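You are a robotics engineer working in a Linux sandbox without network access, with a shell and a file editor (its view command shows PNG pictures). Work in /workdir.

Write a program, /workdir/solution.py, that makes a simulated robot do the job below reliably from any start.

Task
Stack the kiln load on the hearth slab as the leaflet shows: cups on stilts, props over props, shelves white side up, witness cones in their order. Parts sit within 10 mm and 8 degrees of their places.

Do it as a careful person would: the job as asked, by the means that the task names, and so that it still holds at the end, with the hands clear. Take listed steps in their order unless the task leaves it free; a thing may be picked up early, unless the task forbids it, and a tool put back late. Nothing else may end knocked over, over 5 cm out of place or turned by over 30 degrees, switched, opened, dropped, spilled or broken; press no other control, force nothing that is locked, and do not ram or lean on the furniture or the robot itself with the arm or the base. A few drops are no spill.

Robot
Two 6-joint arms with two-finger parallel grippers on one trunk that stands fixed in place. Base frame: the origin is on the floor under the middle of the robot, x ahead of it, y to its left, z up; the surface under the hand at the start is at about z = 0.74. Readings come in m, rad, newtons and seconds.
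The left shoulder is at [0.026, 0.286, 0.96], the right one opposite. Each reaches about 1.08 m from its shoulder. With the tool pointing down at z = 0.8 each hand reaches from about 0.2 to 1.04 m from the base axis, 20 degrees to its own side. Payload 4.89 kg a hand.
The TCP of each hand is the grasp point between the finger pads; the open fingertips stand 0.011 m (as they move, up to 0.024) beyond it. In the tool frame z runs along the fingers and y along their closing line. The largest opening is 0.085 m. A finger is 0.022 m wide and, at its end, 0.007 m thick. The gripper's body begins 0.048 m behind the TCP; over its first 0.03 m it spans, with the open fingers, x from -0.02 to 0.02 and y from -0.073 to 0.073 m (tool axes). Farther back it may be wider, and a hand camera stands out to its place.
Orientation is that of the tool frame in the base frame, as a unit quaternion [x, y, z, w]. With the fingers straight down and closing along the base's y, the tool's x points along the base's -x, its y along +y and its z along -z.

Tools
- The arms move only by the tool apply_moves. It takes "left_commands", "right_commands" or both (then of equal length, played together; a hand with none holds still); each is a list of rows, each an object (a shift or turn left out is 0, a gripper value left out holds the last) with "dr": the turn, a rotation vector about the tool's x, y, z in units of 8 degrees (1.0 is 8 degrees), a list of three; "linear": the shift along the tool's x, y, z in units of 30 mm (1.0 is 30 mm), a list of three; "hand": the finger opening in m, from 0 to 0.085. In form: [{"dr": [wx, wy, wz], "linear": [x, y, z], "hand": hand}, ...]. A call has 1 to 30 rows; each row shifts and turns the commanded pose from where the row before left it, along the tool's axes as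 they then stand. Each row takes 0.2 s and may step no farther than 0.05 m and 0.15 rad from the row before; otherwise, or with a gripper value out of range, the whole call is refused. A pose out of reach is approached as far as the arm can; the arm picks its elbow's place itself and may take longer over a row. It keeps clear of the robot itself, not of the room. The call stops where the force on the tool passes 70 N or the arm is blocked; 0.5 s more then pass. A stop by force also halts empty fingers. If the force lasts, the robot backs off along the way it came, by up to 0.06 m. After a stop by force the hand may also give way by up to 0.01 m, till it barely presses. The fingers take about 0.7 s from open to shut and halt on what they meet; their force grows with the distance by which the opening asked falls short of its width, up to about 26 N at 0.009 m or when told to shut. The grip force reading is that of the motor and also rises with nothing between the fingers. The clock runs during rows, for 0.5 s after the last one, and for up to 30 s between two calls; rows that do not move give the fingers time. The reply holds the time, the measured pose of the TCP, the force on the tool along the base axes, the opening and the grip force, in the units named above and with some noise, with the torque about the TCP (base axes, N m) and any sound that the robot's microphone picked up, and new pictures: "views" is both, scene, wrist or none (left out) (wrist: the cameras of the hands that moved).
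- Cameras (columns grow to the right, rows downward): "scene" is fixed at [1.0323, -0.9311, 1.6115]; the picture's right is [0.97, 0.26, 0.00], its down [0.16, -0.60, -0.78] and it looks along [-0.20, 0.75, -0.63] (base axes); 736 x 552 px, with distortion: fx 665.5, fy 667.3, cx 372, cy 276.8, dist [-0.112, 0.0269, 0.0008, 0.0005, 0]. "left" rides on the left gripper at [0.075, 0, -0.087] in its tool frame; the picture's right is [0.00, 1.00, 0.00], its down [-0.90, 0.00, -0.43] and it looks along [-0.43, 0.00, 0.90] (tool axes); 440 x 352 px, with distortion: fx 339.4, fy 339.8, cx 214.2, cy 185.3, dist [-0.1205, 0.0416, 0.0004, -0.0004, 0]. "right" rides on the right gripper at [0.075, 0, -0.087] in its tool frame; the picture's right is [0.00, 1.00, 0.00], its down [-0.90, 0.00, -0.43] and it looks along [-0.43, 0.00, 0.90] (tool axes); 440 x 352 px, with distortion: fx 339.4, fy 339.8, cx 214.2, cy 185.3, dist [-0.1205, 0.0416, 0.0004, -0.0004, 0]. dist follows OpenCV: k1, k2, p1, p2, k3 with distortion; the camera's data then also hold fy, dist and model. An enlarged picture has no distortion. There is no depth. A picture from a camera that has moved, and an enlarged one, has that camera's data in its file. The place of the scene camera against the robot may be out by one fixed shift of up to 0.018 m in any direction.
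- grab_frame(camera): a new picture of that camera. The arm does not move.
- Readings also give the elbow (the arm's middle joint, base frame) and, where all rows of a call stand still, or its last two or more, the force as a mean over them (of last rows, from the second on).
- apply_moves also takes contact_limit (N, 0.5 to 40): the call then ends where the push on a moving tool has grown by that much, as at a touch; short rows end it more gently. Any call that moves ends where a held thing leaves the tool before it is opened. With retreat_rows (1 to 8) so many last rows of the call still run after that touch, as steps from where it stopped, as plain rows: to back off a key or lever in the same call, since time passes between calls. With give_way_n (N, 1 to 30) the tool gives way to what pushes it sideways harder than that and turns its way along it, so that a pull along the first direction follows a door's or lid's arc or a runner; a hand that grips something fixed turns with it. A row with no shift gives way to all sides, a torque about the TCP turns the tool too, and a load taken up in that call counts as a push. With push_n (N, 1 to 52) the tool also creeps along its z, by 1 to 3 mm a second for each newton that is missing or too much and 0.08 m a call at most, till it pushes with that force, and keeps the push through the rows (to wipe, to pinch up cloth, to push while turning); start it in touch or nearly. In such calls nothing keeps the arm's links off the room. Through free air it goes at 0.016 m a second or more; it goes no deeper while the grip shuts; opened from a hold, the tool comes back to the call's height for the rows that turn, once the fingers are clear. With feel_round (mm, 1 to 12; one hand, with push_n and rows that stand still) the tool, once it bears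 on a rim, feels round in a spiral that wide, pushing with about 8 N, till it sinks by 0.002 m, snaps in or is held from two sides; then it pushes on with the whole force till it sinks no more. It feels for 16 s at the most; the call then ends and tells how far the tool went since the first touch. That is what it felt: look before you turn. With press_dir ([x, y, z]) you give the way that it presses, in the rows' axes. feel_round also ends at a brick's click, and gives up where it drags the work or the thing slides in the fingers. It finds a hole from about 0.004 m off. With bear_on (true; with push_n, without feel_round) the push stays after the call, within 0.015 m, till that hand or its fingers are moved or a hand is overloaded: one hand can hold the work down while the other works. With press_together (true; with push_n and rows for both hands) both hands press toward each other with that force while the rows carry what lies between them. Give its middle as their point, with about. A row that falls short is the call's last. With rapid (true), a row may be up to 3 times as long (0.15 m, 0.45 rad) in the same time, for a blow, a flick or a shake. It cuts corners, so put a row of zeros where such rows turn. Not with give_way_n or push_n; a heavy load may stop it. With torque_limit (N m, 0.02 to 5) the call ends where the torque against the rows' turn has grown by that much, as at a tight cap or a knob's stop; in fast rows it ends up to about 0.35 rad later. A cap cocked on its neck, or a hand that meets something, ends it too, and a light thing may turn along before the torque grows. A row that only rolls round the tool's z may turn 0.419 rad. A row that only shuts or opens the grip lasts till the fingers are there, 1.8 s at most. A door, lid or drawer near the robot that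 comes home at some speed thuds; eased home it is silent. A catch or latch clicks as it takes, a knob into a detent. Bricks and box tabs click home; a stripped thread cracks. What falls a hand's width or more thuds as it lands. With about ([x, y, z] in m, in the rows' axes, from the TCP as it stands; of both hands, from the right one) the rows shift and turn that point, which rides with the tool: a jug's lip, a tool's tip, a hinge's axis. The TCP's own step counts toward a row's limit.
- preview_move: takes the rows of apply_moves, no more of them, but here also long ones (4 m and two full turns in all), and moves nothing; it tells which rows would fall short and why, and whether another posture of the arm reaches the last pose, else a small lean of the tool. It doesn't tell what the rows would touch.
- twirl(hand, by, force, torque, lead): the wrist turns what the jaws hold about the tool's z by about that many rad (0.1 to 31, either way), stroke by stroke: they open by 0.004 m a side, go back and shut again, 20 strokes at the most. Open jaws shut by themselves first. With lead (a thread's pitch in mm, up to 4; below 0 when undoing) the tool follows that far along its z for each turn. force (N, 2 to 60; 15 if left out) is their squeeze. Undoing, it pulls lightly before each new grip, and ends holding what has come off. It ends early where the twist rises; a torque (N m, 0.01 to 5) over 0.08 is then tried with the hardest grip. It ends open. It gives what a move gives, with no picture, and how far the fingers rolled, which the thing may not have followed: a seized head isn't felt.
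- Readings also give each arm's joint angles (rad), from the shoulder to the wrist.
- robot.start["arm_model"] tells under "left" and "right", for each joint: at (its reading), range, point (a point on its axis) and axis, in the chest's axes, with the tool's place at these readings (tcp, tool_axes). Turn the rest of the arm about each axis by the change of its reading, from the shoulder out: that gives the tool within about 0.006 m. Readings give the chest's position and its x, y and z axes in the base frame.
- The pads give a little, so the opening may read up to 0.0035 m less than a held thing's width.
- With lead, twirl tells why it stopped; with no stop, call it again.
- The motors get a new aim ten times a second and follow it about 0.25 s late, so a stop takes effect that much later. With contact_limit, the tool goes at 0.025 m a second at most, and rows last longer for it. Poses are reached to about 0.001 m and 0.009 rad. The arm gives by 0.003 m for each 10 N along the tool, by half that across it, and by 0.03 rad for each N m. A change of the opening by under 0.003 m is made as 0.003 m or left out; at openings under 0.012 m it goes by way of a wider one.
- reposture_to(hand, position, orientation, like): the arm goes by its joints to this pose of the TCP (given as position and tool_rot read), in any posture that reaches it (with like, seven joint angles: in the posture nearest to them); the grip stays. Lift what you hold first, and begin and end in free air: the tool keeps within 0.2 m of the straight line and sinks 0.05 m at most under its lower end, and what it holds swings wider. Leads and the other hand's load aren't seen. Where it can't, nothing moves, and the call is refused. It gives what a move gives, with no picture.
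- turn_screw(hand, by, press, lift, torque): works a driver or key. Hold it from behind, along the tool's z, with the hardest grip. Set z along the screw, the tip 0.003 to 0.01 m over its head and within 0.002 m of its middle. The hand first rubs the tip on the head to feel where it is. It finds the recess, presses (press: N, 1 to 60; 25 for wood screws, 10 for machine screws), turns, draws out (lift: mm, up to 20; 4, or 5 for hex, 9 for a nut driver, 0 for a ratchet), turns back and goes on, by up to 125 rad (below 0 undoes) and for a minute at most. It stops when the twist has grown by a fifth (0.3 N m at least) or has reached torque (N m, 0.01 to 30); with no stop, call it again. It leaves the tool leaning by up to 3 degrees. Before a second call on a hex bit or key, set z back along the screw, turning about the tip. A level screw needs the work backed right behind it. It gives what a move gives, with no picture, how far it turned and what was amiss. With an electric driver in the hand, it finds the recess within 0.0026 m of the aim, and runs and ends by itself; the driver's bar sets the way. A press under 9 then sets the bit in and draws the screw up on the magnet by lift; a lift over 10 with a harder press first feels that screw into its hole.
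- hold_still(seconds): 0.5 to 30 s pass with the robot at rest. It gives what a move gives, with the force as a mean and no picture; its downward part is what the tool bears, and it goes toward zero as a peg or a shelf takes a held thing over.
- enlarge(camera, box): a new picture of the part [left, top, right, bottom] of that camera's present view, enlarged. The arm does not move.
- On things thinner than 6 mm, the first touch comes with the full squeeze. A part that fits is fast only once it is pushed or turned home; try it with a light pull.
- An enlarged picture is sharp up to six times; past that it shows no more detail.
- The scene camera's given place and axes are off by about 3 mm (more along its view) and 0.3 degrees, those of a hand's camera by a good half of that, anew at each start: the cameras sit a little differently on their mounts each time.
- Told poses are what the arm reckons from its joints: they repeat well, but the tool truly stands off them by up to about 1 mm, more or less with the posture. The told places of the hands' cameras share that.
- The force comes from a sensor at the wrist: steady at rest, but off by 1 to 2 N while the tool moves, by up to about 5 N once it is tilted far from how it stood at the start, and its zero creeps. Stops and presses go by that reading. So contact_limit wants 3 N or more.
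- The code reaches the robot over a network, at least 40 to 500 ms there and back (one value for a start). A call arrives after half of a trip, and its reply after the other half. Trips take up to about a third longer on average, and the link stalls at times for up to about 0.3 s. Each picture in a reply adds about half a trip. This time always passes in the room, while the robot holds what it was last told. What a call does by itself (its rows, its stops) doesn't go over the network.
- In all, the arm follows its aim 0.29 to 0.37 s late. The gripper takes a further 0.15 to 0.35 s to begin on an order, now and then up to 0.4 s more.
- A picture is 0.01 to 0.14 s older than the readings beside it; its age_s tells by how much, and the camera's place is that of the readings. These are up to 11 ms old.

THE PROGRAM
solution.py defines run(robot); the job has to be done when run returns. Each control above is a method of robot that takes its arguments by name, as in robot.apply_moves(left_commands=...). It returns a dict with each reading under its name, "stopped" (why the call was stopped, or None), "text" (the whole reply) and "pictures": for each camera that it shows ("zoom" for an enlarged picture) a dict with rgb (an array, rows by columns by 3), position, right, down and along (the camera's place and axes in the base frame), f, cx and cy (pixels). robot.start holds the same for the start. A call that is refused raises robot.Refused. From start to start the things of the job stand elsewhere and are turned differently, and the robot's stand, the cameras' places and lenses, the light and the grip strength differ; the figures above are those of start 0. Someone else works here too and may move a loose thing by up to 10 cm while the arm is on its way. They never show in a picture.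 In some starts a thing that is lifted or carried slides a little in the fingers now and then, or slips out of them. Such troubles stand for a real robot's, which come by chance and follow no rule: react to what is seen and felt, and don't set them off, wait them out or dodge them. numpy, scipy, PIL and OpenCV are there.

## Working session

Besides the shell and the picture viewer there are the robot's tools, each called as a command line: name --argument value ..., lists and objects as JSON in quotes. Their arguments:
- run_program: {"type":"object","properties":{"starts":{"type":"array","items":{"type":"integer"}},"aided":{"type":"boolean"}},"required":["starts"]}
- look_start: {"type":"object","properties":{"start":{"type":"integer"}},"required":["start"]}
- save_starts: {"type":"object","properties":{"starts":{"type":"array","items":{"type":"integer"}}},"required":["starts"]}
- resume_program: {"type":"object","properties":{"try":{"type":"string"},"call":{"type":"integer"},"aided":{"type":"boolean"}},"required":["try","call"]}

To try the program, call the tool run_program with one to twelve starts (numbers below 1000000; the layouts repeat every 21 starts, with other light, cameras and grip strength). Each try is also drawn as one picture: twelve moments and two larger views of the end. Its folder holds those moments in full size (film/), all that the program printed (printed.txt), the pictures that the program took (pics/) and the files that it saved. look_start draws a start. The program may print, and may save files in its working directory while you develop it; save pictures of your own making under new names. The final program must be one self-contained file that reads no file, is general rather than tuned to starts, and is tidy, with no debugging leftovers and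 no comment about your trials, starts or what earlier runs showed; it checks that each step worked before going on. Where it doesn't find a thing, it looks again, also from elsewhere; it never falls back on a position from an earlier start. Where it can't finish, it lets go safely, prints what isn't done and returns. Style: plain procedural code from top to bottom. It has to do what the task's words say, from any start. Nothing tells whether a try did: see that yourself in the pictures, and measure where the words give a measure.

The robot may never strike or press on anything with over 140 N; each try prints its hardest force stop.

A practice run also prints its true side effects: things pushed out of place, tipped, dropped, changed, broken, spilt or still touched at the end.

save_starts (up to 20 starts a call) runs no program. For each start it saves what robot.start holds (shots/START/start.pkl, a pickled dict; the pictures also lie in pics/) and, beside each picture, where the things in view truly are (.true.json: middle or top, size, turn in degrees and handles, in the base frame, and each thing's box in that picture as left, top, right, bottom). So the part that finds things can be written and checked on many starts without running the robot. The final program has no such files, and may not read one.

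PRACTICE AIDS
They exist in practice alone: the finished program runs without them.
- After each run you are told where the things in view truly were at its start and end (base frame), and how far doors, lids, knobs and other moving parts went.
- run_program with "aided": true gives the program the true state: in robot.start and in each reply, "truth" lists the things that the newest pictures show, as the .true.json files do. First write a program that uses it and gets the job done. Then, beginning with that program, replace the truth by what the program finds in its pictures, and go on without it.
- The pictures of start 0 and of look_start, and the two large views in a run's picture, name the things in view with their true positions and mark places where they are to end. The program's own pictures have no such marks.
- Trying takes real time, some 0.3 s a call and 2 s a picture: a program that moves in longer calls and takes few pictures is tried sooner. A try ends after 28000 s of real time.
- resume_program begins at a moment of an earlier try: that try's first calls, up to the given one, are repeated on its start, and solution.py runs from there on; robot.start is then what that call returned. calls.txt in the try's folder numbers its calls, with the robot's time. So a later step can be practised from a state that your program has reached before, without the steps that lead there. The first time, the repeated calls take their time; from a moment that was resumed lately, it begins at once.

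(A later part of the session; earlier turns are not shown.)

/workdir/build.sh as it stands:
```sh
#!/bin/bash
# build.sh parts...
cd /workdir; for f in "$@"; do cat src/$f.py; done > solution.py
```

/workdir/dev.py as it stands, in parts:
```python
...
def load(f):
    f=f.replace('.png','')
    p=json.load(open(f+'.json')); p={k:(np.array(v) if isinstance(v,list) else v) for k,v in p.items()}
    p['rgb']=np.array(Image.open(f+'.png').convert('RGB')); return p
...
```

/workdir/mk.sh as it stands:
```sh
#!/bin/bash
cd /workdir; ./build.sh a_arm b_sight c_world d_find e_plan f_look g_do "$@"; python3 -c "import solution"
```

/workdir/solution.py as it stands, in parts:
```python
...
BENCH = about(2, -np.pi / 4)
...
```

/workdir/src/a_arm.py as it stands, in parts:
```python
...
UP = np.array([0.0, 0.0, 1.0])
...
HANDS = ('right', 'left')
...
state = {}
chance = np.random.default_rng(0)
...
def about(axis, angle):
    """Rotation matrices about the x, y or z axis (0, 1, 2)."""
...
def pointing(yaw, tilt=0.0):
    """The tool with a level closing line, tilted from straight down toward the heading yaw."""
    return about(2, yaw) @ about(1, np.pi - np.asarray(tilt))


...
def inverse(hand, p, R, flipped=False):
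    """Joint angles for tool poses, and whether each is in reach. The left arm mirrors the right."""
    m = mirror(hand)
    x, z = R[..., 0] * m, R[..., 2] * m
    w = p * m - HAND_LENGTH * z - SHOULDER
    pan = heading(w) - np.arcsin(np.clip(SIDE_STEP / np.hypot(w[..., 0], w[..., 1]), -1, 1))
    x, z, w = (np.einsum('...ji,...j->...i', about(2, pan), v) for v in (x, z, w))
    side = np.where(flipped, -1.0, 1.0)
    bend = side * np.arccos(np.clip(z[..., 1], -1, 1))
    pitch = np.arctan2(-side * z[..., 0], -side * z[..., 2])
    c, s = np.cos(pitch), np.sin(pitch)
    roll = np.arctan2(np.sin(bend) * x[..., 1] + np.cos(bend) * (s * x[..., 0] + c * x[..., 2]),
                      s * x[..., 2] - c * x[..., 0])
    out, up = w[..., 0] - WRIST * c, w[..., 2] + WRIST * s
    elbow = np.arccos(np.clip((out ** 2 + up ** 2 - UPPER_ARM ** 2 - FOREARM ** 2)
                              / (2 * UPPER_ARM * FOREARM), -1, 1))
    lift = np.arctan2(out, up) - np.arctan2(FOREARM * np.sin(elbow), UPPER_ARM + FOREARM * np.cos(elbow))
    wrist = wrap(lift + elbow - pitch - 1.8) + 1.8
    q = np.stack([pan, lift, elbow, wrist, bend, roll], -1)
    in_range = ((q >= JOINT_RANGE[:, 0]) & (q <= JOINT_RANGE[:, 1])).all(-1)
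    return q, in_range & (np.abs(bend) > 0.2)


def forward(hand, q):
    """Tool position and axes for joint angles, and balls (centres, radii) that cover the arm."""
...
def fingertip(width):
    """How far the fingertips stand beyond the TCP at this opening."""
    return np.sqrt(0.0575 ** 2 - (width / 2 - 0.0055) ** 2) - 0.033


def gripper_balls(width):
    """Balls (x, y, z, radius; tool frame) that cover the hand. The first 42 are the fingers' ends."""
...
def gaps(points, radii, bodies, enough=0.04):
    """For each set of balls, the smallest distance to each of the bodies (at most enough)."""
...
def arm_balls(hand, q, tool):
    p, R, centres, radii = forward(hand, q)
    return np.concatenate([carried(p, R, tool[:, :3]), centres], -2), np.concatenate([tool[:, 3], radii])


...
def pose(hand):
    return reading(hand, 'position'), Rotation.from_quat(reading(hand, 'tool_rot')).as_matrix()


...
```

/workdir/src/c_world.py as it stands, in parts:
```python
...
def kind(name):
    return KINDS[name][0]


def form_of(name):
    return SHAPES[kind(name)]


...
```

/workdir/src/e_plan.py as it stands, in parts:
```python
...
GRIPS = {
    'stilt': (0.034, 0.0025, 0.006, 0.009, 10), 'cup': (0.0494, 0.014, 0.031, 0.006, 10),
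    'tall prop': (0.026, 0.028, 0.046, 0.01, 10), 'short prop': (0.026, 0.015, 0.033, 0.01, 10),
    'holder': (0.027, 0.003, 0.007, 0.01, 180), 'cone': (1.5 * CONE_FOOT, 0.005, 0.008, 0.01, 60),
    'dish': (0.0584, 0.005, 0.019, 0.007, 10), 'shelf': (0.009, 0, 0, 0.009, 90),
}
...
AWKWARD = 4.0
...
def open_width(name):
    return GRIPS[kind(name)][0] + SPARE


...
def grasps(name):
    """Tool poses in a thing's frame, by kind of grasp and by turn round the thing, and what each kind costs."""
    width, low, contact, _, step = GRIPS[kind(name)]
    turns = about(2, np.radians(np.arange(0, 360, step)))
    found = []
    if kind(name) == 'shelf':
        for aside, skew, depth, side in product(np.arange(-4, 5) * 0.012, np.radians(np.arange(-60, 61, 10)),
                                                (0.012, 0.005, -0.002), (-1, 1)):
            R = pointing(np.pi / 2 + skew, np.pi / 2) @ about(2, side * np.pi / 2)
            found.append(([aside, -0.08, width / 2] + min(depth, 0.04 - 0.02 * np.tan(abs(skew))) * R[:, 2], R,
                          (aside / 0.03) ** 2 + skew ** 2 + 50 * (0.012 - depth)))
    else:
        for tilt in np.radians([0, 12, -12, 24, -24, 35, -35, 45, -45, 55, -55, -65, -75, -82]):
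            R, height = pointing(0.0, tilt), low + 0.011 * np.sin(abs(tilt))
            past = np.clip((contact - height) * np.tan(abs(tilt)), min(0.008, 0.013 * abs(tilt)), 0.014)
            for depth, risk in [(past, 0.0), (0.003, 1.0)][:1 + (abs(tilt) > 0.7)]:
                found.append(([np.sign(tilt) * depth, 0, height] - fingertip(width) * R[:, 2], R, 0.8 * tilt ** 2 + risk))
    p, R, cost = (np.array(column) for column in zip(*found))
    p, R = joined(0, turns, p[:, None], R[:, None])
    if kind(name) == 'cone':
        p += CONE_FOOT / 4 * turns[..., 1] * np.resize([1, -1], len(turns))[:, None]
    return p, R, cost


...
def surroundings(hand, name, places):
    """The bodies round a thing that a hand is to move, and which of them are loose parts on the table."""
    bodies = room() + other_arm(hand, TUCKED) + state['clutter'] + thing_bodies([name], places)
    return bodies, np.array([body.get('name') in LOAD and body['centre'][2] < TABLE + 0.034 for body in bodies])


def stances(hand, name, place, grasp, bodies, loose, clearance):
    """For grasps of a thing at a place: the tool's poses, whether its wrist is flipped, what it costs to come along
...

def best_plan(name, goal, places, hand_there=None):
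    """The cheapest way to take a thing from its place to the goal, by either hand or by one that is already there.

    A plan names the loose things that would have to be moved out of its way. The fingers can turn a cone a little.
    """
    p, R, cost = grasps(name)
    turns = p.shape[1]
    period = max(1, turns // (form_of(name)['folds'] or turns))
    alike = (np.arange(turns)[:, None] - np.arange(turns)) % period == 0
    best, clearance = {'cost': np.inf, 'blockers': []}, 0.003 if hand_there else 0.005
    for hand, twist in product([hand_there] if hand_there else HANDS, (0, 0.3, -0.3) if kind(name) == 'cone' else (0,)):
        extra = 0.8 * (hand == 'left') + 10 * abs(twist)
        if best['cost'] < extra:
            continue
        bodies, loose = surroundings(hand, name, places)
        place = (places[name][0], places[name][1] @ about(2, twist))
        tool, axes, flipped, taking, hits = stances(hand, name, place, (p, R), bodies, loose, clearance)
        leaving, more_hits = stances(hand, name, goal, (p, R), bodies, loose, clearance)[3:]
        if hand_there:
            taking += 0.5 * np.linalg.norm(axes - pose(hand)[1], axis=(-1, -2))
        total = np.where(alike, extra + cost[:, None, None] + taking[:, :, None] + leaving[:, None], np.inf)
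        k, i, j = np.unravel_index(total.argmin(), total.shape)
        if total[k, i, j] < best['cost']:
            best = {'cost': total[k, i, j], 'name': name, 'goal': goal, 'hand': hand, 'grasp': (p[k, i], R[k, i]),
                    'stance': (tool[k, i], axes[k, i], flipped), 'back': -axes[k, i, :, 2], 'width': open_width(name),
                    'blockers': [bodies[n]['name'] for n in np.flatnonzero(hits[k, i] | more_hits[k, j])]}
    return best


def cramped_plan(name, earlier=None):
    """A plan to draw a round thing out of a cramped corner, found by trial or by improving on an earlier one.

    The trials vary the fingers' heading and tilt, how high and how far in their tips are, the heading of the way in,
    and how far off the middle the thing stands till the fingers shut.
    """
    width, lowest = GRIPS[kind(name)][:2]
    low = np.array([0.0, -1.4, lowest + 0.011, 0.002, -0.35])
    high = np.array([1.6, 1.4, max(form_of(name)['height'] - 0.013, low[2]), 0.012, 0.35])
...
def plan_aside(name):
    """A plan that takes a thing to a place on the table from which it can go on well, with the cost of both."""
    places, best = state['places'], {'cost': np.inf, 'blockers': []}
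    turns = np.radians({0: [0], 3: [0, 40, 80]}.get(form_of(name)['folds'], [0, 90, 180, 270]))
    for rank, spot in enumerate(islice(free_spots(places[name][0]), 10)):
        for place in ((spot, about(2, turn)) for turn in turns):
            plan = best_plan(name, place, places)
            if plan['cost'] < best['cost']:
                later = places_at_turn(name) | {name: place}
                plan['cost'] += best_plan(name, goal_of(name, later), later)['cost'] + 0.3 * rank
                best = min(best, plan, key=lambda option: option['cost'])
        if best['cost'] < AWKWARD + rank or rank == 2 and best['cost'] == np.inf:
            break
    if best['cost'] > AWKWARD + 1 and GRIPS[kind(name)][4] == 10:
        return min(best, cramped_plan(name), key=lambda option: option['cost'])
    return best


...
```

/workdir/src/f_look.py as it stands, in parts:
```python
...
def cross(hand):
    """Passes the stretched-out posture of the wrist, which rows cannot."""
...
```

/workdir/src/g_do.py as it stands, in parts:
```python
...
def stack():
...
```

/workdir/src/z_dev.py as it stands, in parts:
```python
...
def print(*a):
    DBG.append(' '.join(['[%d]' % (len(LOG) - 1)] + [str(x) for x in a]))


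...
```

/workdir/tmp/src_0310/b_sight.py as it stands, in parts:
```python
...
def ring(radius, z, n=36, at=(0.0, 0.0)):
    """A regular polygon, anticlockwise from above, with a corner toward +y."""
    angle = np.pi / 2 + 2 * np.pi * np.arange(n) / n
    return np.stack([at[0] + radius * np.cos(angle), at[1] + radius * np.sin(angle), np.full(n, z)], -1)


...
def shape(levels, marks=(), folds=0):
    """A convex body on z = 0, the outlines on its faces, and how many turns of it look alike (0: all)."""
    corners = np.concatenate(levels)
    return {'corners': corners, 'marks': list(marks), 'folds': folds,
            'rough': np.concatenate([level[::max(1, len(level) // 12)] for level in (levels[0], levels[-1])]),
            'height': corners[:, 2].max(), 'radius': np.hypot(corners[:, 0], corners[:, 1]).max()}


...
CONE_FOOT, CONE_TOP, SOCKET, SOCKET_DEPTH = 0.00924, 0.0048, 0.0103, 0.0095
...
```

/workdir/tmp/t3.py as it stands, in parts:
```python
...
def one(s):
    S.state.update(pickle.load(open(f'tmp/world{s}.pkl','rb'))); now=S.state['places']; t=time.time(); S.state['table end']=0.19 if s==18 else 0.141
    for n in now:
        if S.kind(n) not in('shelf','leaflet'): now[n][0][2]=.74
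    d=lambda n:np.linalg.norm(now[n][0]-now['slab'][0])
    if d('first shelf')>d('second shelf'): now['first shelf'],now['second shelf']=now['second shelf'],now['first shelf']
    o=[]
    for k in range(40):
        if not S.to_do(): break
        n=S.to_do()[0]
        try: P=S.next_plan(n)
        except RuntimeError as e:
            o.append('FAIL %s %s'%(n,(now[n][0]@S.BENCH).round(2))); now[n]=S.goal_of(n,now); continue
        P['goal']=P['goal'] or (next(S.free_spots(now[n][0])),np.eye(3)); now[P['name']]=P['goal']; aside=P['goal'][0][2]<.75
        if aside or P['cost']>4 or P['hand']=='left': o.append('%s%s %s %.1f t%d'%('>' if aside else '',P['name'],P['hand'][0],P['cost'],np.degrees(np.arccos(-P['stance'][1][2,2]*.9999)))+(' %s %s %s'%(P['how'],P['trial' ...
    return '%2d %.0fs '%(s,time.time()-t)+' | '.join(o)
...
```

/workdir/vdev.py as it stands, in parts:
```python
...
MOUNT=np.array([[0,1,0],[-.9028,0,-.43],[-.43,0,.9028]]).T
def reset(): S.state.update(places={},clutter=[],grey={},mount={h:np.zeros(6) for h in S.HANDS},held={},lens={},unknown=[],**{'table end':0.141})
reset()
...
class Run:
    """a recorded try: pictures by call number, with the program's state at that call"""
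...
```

```bash
cd /workdir && python3 - <<'P'
from vdev import *
np.set_printoptions(precision=2,suppress=True,linewidth=220)
rolls=np.arange(-1.8,1.1,0.2); print(rolls)
for wrist,side in((1.0,1),(1.8,1),(2.5,1),(0,-1),(1.0,-1)):
    o=[]
    for roll in rolls:
        b=np.arange(2.0,2.9,.01); q=np.c_[np.tile([0,.3,1.5,wrist],(len(b),1)),side*b,np.full(len(b),side*roll)]
        p,R,c,r=S.forward('right',q); cam=p+R@[.08,0,-.102]
        g=(np.linalg.norm(c[:,5:24]-cam[:,None],axis=-1)-r[5:24]-.027).min(1)
        o.append(b[np.argmax(g<-.005)] if (g<-.005).any() else 9)
    print(np.array(o),wrist,side)
P
python3 - <<'P'
s=open('/workdir/src/a_arm.py').read()
s=s.replace('''    return q, in_range & (np.abs(bend) > 0.2)
''','''    # Folded far back, the wrist would bring the fingers' linkage or the camera against the forearm.
    fold = np.minimum(2.88 - 0.24 * np.cos(side * roll - 1.15) ** 2, 2.28 + 0.42 * (side * roll + 0.62) ** 2)
    return q, in_range & (np.abs(bend) > 0.2) & (np.abs(bend) < fold)
''')
open('/workdir/src/a_arm.py','w').write(s)
s=open('/workdir/src/e_plan.py').read()
s=s.replace("""'cone': (1.5 * CONE_FOOT, 0.005, 0.008, 0.01, 60)""","""'cone': (0.0145, 0.005, 0.008, 0.0105, 10)""")
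s=s.replace('''    """Tool poses in a thing's frame, by kind of grasp and by turn round the thing, and what each kind costs."""
    width, low, contact, _, step = GRIPS[kind(name)]
    turns = about(2, np.radians(np.arange(0, 360, step)))
''','''    """Tool poses in a thing's frame and what they cost, by kind of grasp and by turn round the thing."""
    width, low, contact, _, step = GRIPS[kind(name)]
    turns = about(2, np.radians(np.arange(0, 360, step)))
''')
s=s.replace('''    if kind(name) == 'cone':
        p += CONE_FOOT / 4 * turns[..., 1] * np.resize([1, -1], len(turns))[:, None]
    return p, R, cost
''','''    cost = cost[:, None] + np.zeros(len(turns))
    if kind(name) == 'cone':
        reach = turns[..., 1] @ ring(CONE_FOOT, 0, 3).T
        p += (reach.max(1) + reach.min(1))[:, None] / 2 * turns[..., 1]
        cost += 300 * (np.ptp(reach, axis=1) - 1.5 * CONE_FOOT)
    return p, R, cost
''')
a=s.index('def best_plan('); b=s.index('def cramped_plan(')
s=s[:a]+'''def best_plan(name, goal, places, hand_there=None):
    """The cheapest way to take a thing from its place to the goal, by either hand or by one that is already there.

    A plan names the loose things that would have to be moved out of its way.
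    """
    p, R, cost = grasps(name)
    turns = p.shape[1]
    period = max(1, turns // (form_of(name)['folds'] or turns))
    alike = (np.arange(turns)[:, None] - np.arange(turns)) % period == 0
    best, clearance = {'cost': np.inf, 'blockers': []}, 0.003 if hand_there else 0.005
    for hand in [hand_there] if hand_there else HANDS:
        extra = 0.8 * (hand == 'left')
        if best['cost'] < extra:
            continue
        bodies, loose = surroundings(hand, name, places)
        loose &= not hand_there
        tool, axes, flipped, taking, hits = stances(hand, name, places[name], (p, R), bodies, loose, clearance)
        leaving, more_hits = stances(hand, name, goal, (p, R), bodies, loose, clearance)[3:]
        if hand_there:
            taking += 0.5 * np.linalg.norm(axes - pose(hand)[1], axis=(-1, -2))
        total = np.where(alike, extra + (cost + taking)[:, :, None] + leaving[:, None], np.inf)
        k, i, j = np.unravel_index(total.argmin(), total.shape)
        if total[k, i, j] < best['cost']:
            best = {'cost': total[k, i, j], 'name': name, 'goal': goal, 'hand': hand, 'grasp': (p[k, i], R[k, i]),
                    'stance': (tool[k, i], axes[k, i], flipped), 'back': -axes[k, i, :, 2], 'width': open_width(name),
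                    'blockers': [bodies[n]['name'] for n in np.flatnonzero(hits[k, i] | more_hits[k, j])]}
    return best


'''+s[b:]
s=s.replace("if best['cost'] > AWKWARD + 1 and GRIPS[kind(name)][4] == 10:","if best['cost'] > AWKWARD + 1 and form_of(name)['folds'] == 0:")
open('/workdir/src/e_plan.py','w').write(s)
s=open('/workdir/tmp/t3.py').read()
s=s.replace("if aside or P['cost']>4 or P['hand']=='left':","if 'shelf' in P['name']: g=P['grasp']; o.append('S %.1f ax%.0f in%.0f arm%.0f'%(P['cost'],g[0][0]*1000 if abs(g[0][0])<.06 else g[0][1]*1000,(0.08-np.abs(g[0][:2]).max())*1000,1000*np.cross(P['stance'][0]+.008*P['stance'][1][:,2]-P['was'][0],S.UP)@P['stance'][1][:,1]))\n        elif aside or P['cost']>4 or P['hand']=='left':")
s=s.replace("P['goal']=P['goal'] or","P['was']=now[P['name']]; P['goal']=P['goal'] or")
open('/workdir/tmp/t3.py','w').write(s)
P
./mk.sh z_dev; time OMP_NUM_THREADS=1 python3 -c "exec(open('tmp/t3.py').read())"
```

```text
[-1.8 -1.6 -1.4 -1.2 -1.  -0.8 -0.6 -0.4 -0.2 -0.   0.2  0.4  0.6  0.8  1. ]
[9.   9.   9.   2.53 2.4  2.38 2.39 2.43 2.51 2.62 2.74 2.87 9.   9.   9.  ] 1.0 1
[9.   9.   9.   2.53 2.4  2.38 2.39 2.43 2.51 2.62 2.74 2.87 9.   9.   9.  ] 1.8 1
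[9.   9.   9.   2.53 2.4  2.38 2.39 2.43 2.51 2.62 2.74 2.87 9.   9.   9.  ] 2.5 1
[9.   9.   9.   2.53 2.4  2.38 2.39 2.43 2.51 2.62 2.74 2.87 9.   9.   9.  ] 0 -1
[9.   9.   9.   2.53 2.4  2.38 2.39 2.43 2.51 2.62 2.74 2.87 9.   9.   9.  ] 1.0 -1
 0 17s S 3.7 ax2 in-1 arm-5 | S 0.8 ax4 in9 arm1
 1 19s S 1.2 ax10 in4 arm-5 | S 0.9 ax4 in9 arm-1
 2 23s >second short prop l 11.8 t66 ('left', False, 0.008) [ 1.027 -1.155  0.031  0.002 -0.35 ] {'0': 0.2, '2': 3.8, 'leaflet': 1.1} | S 2.4 ax13 in-2 arm-8 | S 3.1 ax7 in3 arm0
 3 16s S 1.4 ax1 in-2 arm-4 | S 0.5 ax6 in10 arm2
 4 21s >third tall prop l 6.5 t62 ('left', True, 0.0) [ 1.213  1.087  0.049  0.006 -0.007] {'0': 9.6, '2': 10.4} | S 6.7 ax37 in-2 arm32 | S 0.9 ax4 in9 arm-1
 5 24s third tall prop l 4.4 t65 | >pink cone r 4.1 t35 | S 1.9 ax2 in-1 arm5 | S 0.8 ax4 in9 arm-1
 6 33s >pink cone r 7.4 t55 | S 2.2 ax2 in-1 arm-5 | S 0.9 ax4 in9 arm-1
 7 17s S 1.1 ax10 in4 arm5 | S 0.8 ax4 in9 arm-1
 8 40s >first short prop r 0.1 t0 | S 1.5 ax1 in-2 arm4 | S 1.5 ax3 in8 arm-3
 9 16s S 1.1 ax-2 in4 arm7 | S 1.0 ax4 in9 arm-1
10 19s S 0.6 ax-2 in5 arm-5 | S 0.5 ax8 in11 arm5
11 17s S 1.4 ax1 in-2 arm4 | S 0.8 ax4 in9 arm-1
12 16s S 1.3 ax1 in-2 arm4 | S 1.0 ax4 in9 arm1
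13 17s S 1.4 ax1 in-2 arm4 | S 2.3 ax8 in3 arm-2
14 21s >holder r 2.7 t12 | S 1.0 ax-2 in4 arm7 | S 0.8 ax4 in9 arm1
15 42s S 1.4 ax1 in-2 arm-4 | purple cone l 4.1 t12 | S 1.1 ax4 in9 arm1
16 24s >third tall prop r 6.4 t57 ('right', False, 0.0) [ 0.497  1.007  0.047  0.004 -0.139] {'leaflet': 10.0} | S 6.7 ax37 in-2 arm32 | purple cone l 2.8 t12 | S 1.0 ax4 in9 arm-1
17 17s S 2.1 ax10 in5 arm8 | S 0.5 ax6 in10 arm2
18 16s S 2.9 ax2 in-1 arm5 | S 10.4 ax6 in10 arm-63
19 23s >second short prop l 6.4 t62 ('left', False, 0.008) [ 0.779 -1.093  0.037  0.009  0.084] {'0': 12.3, '2': 10.2, 'leaflet': 10.1} | S 1.1 ax10 in4 arm-5 | S 0.8 ax4 in9 arm1
20 27s >first tall prop r 6.4 t52 ('right', False, 0.0) [0.594 0.923 0.052 0.003 0.17 ] {'leaflet': 10.3, 'second short prop': 14.3} | S 2.3 ax1 in-2 arm-4 | S 1.5 ax3 in8 arm3
real	3m59.380s
user	7m33.580s
sys	0m5.384s
```

```bash
cd /workdir && python3 - <<'P'
from vdev import *
r=Run('031_start44')
print([(n,r.num[n],np.delete(r.L[n]['left_joint angles'],2)[3:].tolist()) for n in r.num if 100<n<123 and 'left_joint angles' in r.L[n]])
print([(n,np.delete(r.L[n]['left_joint angles'],2)[3:].tolist()) for n in range(104,116) if 'left_joint angles' in r.L[n]])
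a=Image.open('runs/031_start44/film/07_316s.png'); print(a.size)
b=Image.open('runs/031_start44/film/08_393s.png')
M=Image.new('RGB',(1500,600))
M.paste(b.crop((0,130,220,330)).resize((660,600),Image.BICUBIC),(0,0))
M.paste(Image.open(f'{r.d}/pics/{r.num[106]}_left.png').resize((750,600)),(700,0))
M.save('tmp/m.png')
for s in (58,60,61):
    print([l.strip() for l in open(f'runs/031_start{s}/dbg.txt') if 'shelf' in l or 'open 9' in l or 'grip 9' in l or 'grip 8' in l or 'open 8' in l])
P
```

```text
[(102, '131', [1.103, 1.567, 0.314]), (106, '136', [0.042, -2.697, 0.675]), (117, '149', [1.295, 2.522, -0.426]), (122, '155', [1.168, 2.459, -0.37])]
[(104, [0.377, 0.304, 1.573]), (105, [0.386, -0.295, 1.578]), (106, [0.042, -2.697, 0.675]), (107, [0.105, -2.66, 0.6]), (108, [0.145, -2.606, 0.522]), (109, [0.145, -2.606, 0.52]), (110, [0.136, -2.606, 0.522]), (111, [0.096, -2.66, 0.602]), (112, [0.031, -2.698, 0.677]), (113, [0.293, -0.906, 1.349]), (114, [0.377, -0.298, 1.564]), (115, [0.386, 0.3, 1.573])]
(640, 400)
['[127] first shelf right 6.6 tilt 40', '[132]   grip 9.1 26.7 [-0.6  0.7  0.4]', '[138]   held 0.83 False [-0.5 -0.3 -0.3] [ 0.4 -0.3 -0.6] open 9.1', '[249] second shelf right 1.2 tilt 40', '[253]   grip 8.8 26.8 [1.1 0.3 0.2]', '[259]   held 0.83 False [-1.3 -0.6 -0.1] [ 0.2 -0.6 -0.6] open 9.1']
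['[102] first shelf right 2.7 tilt 50', '[106]   grip 9.3 43.2 [-0.5  0.1  0.7]', '[111]   held 0.88 False [ 0.6 -0.   2.3] [-0.1  0.8 -0.3] open 9.3', '[217] second shelf right 10.4 tilt 60', '[221]   grip 8.7 42.5 [-0.8  0.3 -0.1]', '[226]   held 0.90 False [ 1.  -0.5  1.4] [ 0.2 -0.  -0.4] open 8.7']
['[126] first shelf right 1.1 tilt 30', '[131]   grip 9.3 38.8 [-0.6  0.1  0.2]', '[137]   held 0.86 False [ 0.6 -0.3  0.6] [ 0.1  0.7 -0.5] open 8.7', '[249] second shelf right 0.8 tilt 40', '[253]   grip 8.7 38.8 [-0.6 -0.   0. ]', '[259]   held 0.89 False [-1.3 -0.7  0.6] [ 0.6 -0.3 -0.6] open 8.7']
```

View /workdir/tmp/m.png

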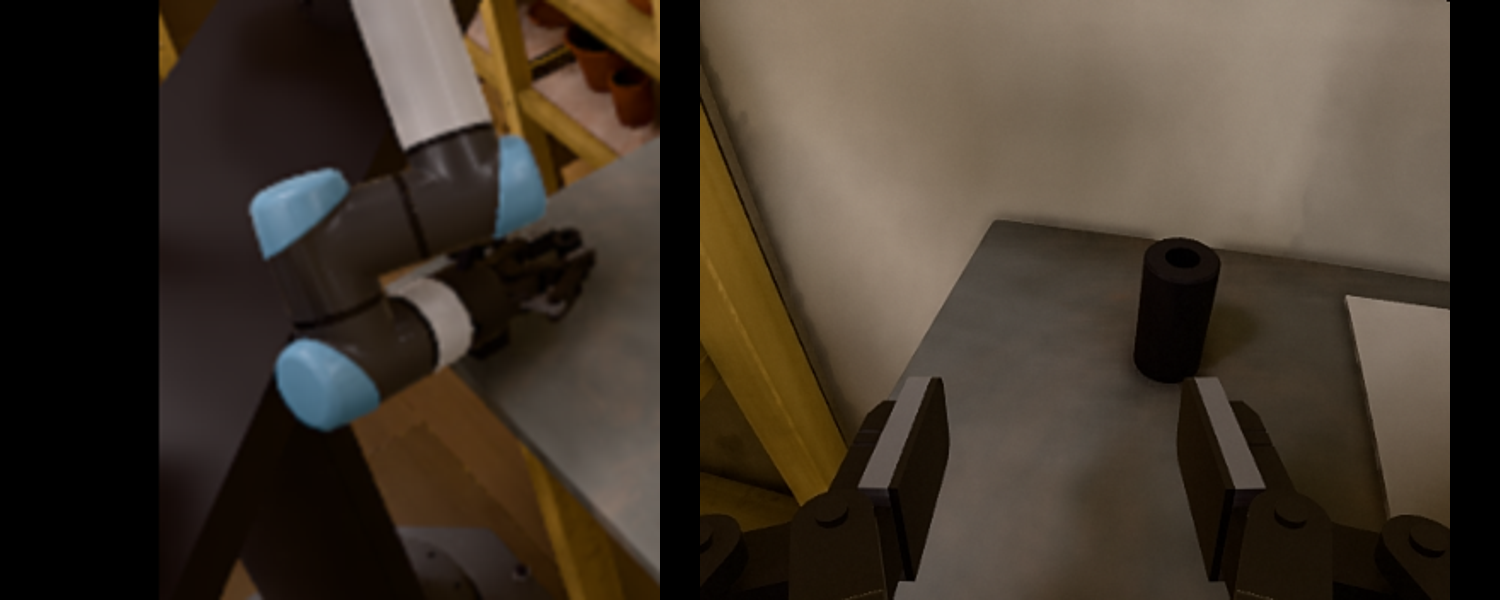

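```bash
cd /workdir && sed -i 's/2.28 + 0.42 \* (side \* roll + 0.62) \*\* 2/2.38 + 0.45 * (side * roll + 0.72) ** 2/' src/a_arm.py && ./mk.sh z_dev && cat > tmp/t5.py <<'P'
from vdev import *
import time,sys; np.set_printoptions(precision=3,suppress=True)
from solution import *
import solution as S
print=S._print
S.state.update(pickle.load(open('runs/031_start44/log.pkl','rb'))[103]['state'])
name=[n for n,(p,R) in S.state['places'].items() if abs(p[0]-.771)<.01 and abs(p[1]-.432)<.01][0]; print(name,S.state['table end'],S.state['places'][name][0]@BENCH,S.state['places']['leaflet'][0]@BENCH)
width=.026
# wider search: heading, tilt, height, depth, way-in heading, roll, aside, way-in tilt
for rollmax in (0.0,0.2,0.35):
  low=np.array([-0.3,-1.5,.022,.002,-.5,-rollmax-1e-9,-.01,-.4]); high=np.array([1.9,1.5,.042,.012,.5,rollmax,.01,.4])
  for hand,flipped in product(HANDS,(False,True)):
    bodies,loose=surroundings(hand,name,S.state['places']); x=chance.uniform(low,high,(12000,8)); res=None
    for scatter in (.1,.1,.07,.07,.05,.05,.03,.03,.02,.02,.01,.005,0):
        R=pointing(x[:,0]+np.pi*(x[:,1]<0),x[:,1])@about(2,x[:,5]); ahead,left=np.moveaxis(about(2,x[:,0]),-1,0)[:2]
        p=S.state['places'][name][0]+x[:,2:3]*UP+x[:,3:4]*ahead-fingertip(width)*R[...,2]
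        back=-pointing(x[:,0]+x[:,4],np.abs(x[:,1])+x[:,7])[...,2]
        way=[d*back for d in (0,.015,.04,.07,.11)]+[d*back+.006*UP for d in (0,.027,.055)]
        q,ok=inverse(hand,np.stack(way,1)+(p+x[:,6:7]*left)[:,None],R[:,None],flipped); ok=ok.all(1)
        if not ok.any(): break
        least=np.full((len(x),len(bodies)),-1.)
        least[ok]=gaps(*arm_balls(hand,q[ok],gripper_balls(.05)),bodies,.02).min(1)
        cost=-least[:,~loose].min(1)+.3*(.012-x[:,3]); o=np.argsort(cost)[:10]; k=o[0]; res=(x[k],q[k,0],q[k,4],{str(bodies[n].get('name',n)):round(1000*least[k,n],1) for n in np.flatnonzero(least[k]<.015)})
        x=np.repeat(x[o],40,0); x=np.clip(x+chance.normal(0,scatter,x.shape)*(high-low)*(np.arange(len(x))>0)[:,None],low,high)
    if res: print(rollmax,hand,flipped,res[0],res[1],{k:float(v) for k,v in res[3].items()})
P
python3 - < tmp/t5.py
```

```text
third short prop 0.14168245682395111 [0.241 0.852 0.74 ] [0.528 0.792 0.872]
0.0 left False [ 1.093 -1.153  0.026  0.012 -0.497 -0.     0.01  -0.138] [ 0.089  1.067  1.643  3.416  2.579 -2.36 ] {'0': 2.6, '2': 2.9, 'leaflet': 2.4}
0.0 left True [ 1.107  1.095  0.042  0.009 -0.5   -0.     0.01   0.249] [ 0.085  1.044  1.098 -0.378 -2.542 -2.286] {'0': 1.5, '2': 1.5, 'leaflet': 1.2}
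0.2 left False [ 1.074 -1.159  0.031  0.011 -0.5    0.074  0.01  -0.323] [ 0.089  1.062  1.653  3.453  2.57  -2.469] {'0': 3.5, '2': 2.1, 'leaflet': 2.3}
0.2 left True [ 1.118  1.094  0.041  0.012 -0.499  0.055  0.01   0.287] [ 0.083  1.055  1.08  -0.397 -2.547 -2.328] {'0': 0.8, '2': 1.2, 'leaflet': 0.7}
0.35 left False [ 1.06  -1.183  0.042  0.011 -0.497 -0.35   0.007 -0.394] [ 0.092  1.061  1.647  3.491  2.579 -2.087] {'0': 4.0, '2': 3.2, 'leaflet': 4.3}
0.35 left True [ 1.107  1.099  0.041  0.012 -0.48  -0.204  0.009 -0.231] [ 0.083  1.049  1.091 -0.373 -2.544 -2.088] {'0': 1.2, '2': 1.0, 'leaflet': 0.6}
```

```bash
cd /workdir && ls -la . src && wc -l src/* && cat mk.sh res.sh
```

```text
.:
total 172
drwxr-xr-x  8 agent agent  4096 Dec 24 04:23 .
drwxr-xr-x 22 root  root   4096 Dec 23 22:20 ..
-rw-r--r--  1 agent agent  4488 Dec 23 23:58 base0.py
-rwxr-xr-x  1 agent agent    97 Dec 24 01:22 build.sh
-rw-r--r--  1 agent agent  2133 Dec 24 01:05 calib.py
-rw-r--r--  1 agent agent  2054 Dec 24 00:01 dev.py
-rw-r--r--  1 agent agent   425 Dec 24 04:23 ev.py
-rw-r--r--  1 agent agent  2941 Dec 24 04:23 ev2.py
-rw-r--r--  1 agent agent  1043 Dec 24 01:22 fake.py
-rw-r--r--  1 agent agent  1118 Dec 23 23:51 kin.py
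-rwxr-xr-x  1 agent agent   119 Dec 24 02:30 mk.sh
-rw-r--r--  1 agent agent   719 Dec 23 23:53 mont.py
drwxr-xr-x  2 agent agent  4096 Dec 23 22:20 pics
-rwxr-xr-x  1 agent agent   668 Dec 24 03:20 res.sh
drwxr-xr-x 82 agent agent  4096 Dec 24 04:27 runs
drwxr-xr-x 29 agent agent  4096 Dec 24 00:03 shots
-rw-r--r--  1 agent agent 83698 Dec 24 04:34 solution.py
drwxr-xr-x  2 agent agent  4096 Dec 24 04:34 src
drwxr-xr-x  3 agent agent  4096 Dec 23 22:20 start0
drwxr-xr-x  3 agent agent  4096 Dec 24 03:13 tmp
-rw-r--r--  1 agent agent  4391 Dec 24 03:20 vdev.py

src:
total 128
drwxr-xr-x 2 agent agent  4096 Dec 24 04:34 .
drwxr-xr-x 8 agent agent  4096 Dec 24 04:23 ..
-rw-r--r-- 1 agent agent 13250 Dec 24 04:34 a_arm.py
-rw-r--r-- 1 agent agent 20088 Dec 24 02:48 b_sight.py
-rw-r--r-- 1 agent agent  2517 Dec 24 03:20 c_world.py
-rw-r--r-- 1 agent agent  8530 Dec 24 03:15 d_find.py
-rw-r--r-- 1 agent agent 14480 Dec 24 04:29 e_plan.py
-rw-r--r-- 1 agent agent  7893 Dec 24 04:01 f_look.py
-rw-r--r-- 1 agent agent 15011 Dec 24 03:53 g_do.py
-rw-r--r-- 1 agent agent  2623 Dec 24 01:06 z_base.py
-rw-r--r-- 1 agent agent  1929 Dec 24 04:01 z_dev.py
-rw-r--r-- 1 agent agent  1600 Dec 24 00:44 z_survey_test.py
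-rw-r--r-- 1 agent agent  2202 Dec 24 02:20 z_t.py
-rw-r--r-- 1 agent agent  1591 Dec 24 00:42 z_t2.py
-rw-r--r-- 1 agent agent  1173 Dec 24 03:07 z_t3.py
-rw-r--r-- 1 agent agent  1241 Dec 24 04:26 z_t4.py
  319 src/a_arm.py
  371 src/b_sight.py
   63 src/c_world.py
  164 src/d_find.py
  268 src/e_plan.py
  178 src/f_look.py
  309 src/g_do.py
   66 src/z_base.py
   59 src/z_dev.py
   39 src/z_survey_test.py
   37 src/z_t.py
   40 src/z_t2.py
   27 src/z_t3.py
   28 src/z_t4.py
 1968 total
#!/bin/bash
cd /workdir; ./build.sh a_arm b_sight c_world d_find e_plan f_look g_do "$@"; python3 -c "import solution"
#!/bin/bash
# res.sh run call : builds a solution that resumes with the state logged at that call
cd /workdir; ./mk.sh z_dev; python3 - "$@" <<'P'
import sys,pickle,zlib,base64,glob
d=glob.glob('/workdir/runs/%s*'%sys.argv[1])[0]; L=pickle.load(open(d+'/log.pkl','rb')); st=L[min(int(sys.argv[2])+1,len(L)-1)]['state']
st.setdefault('unknown',[]); st.setdefault('lens',{}); st.setdefault('table end',0.141); st.setdefault('last seen',st['places']['slab'][0])
s=open('solution.py').read().replace('RESUME = None','RESUME = %r'%base64.b64encode(zlib.compress(pickle.dumps(st,2))).decode())
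open('solution.py','w').write(s); print(d,list(st['held']),len(st['places']))
P
```

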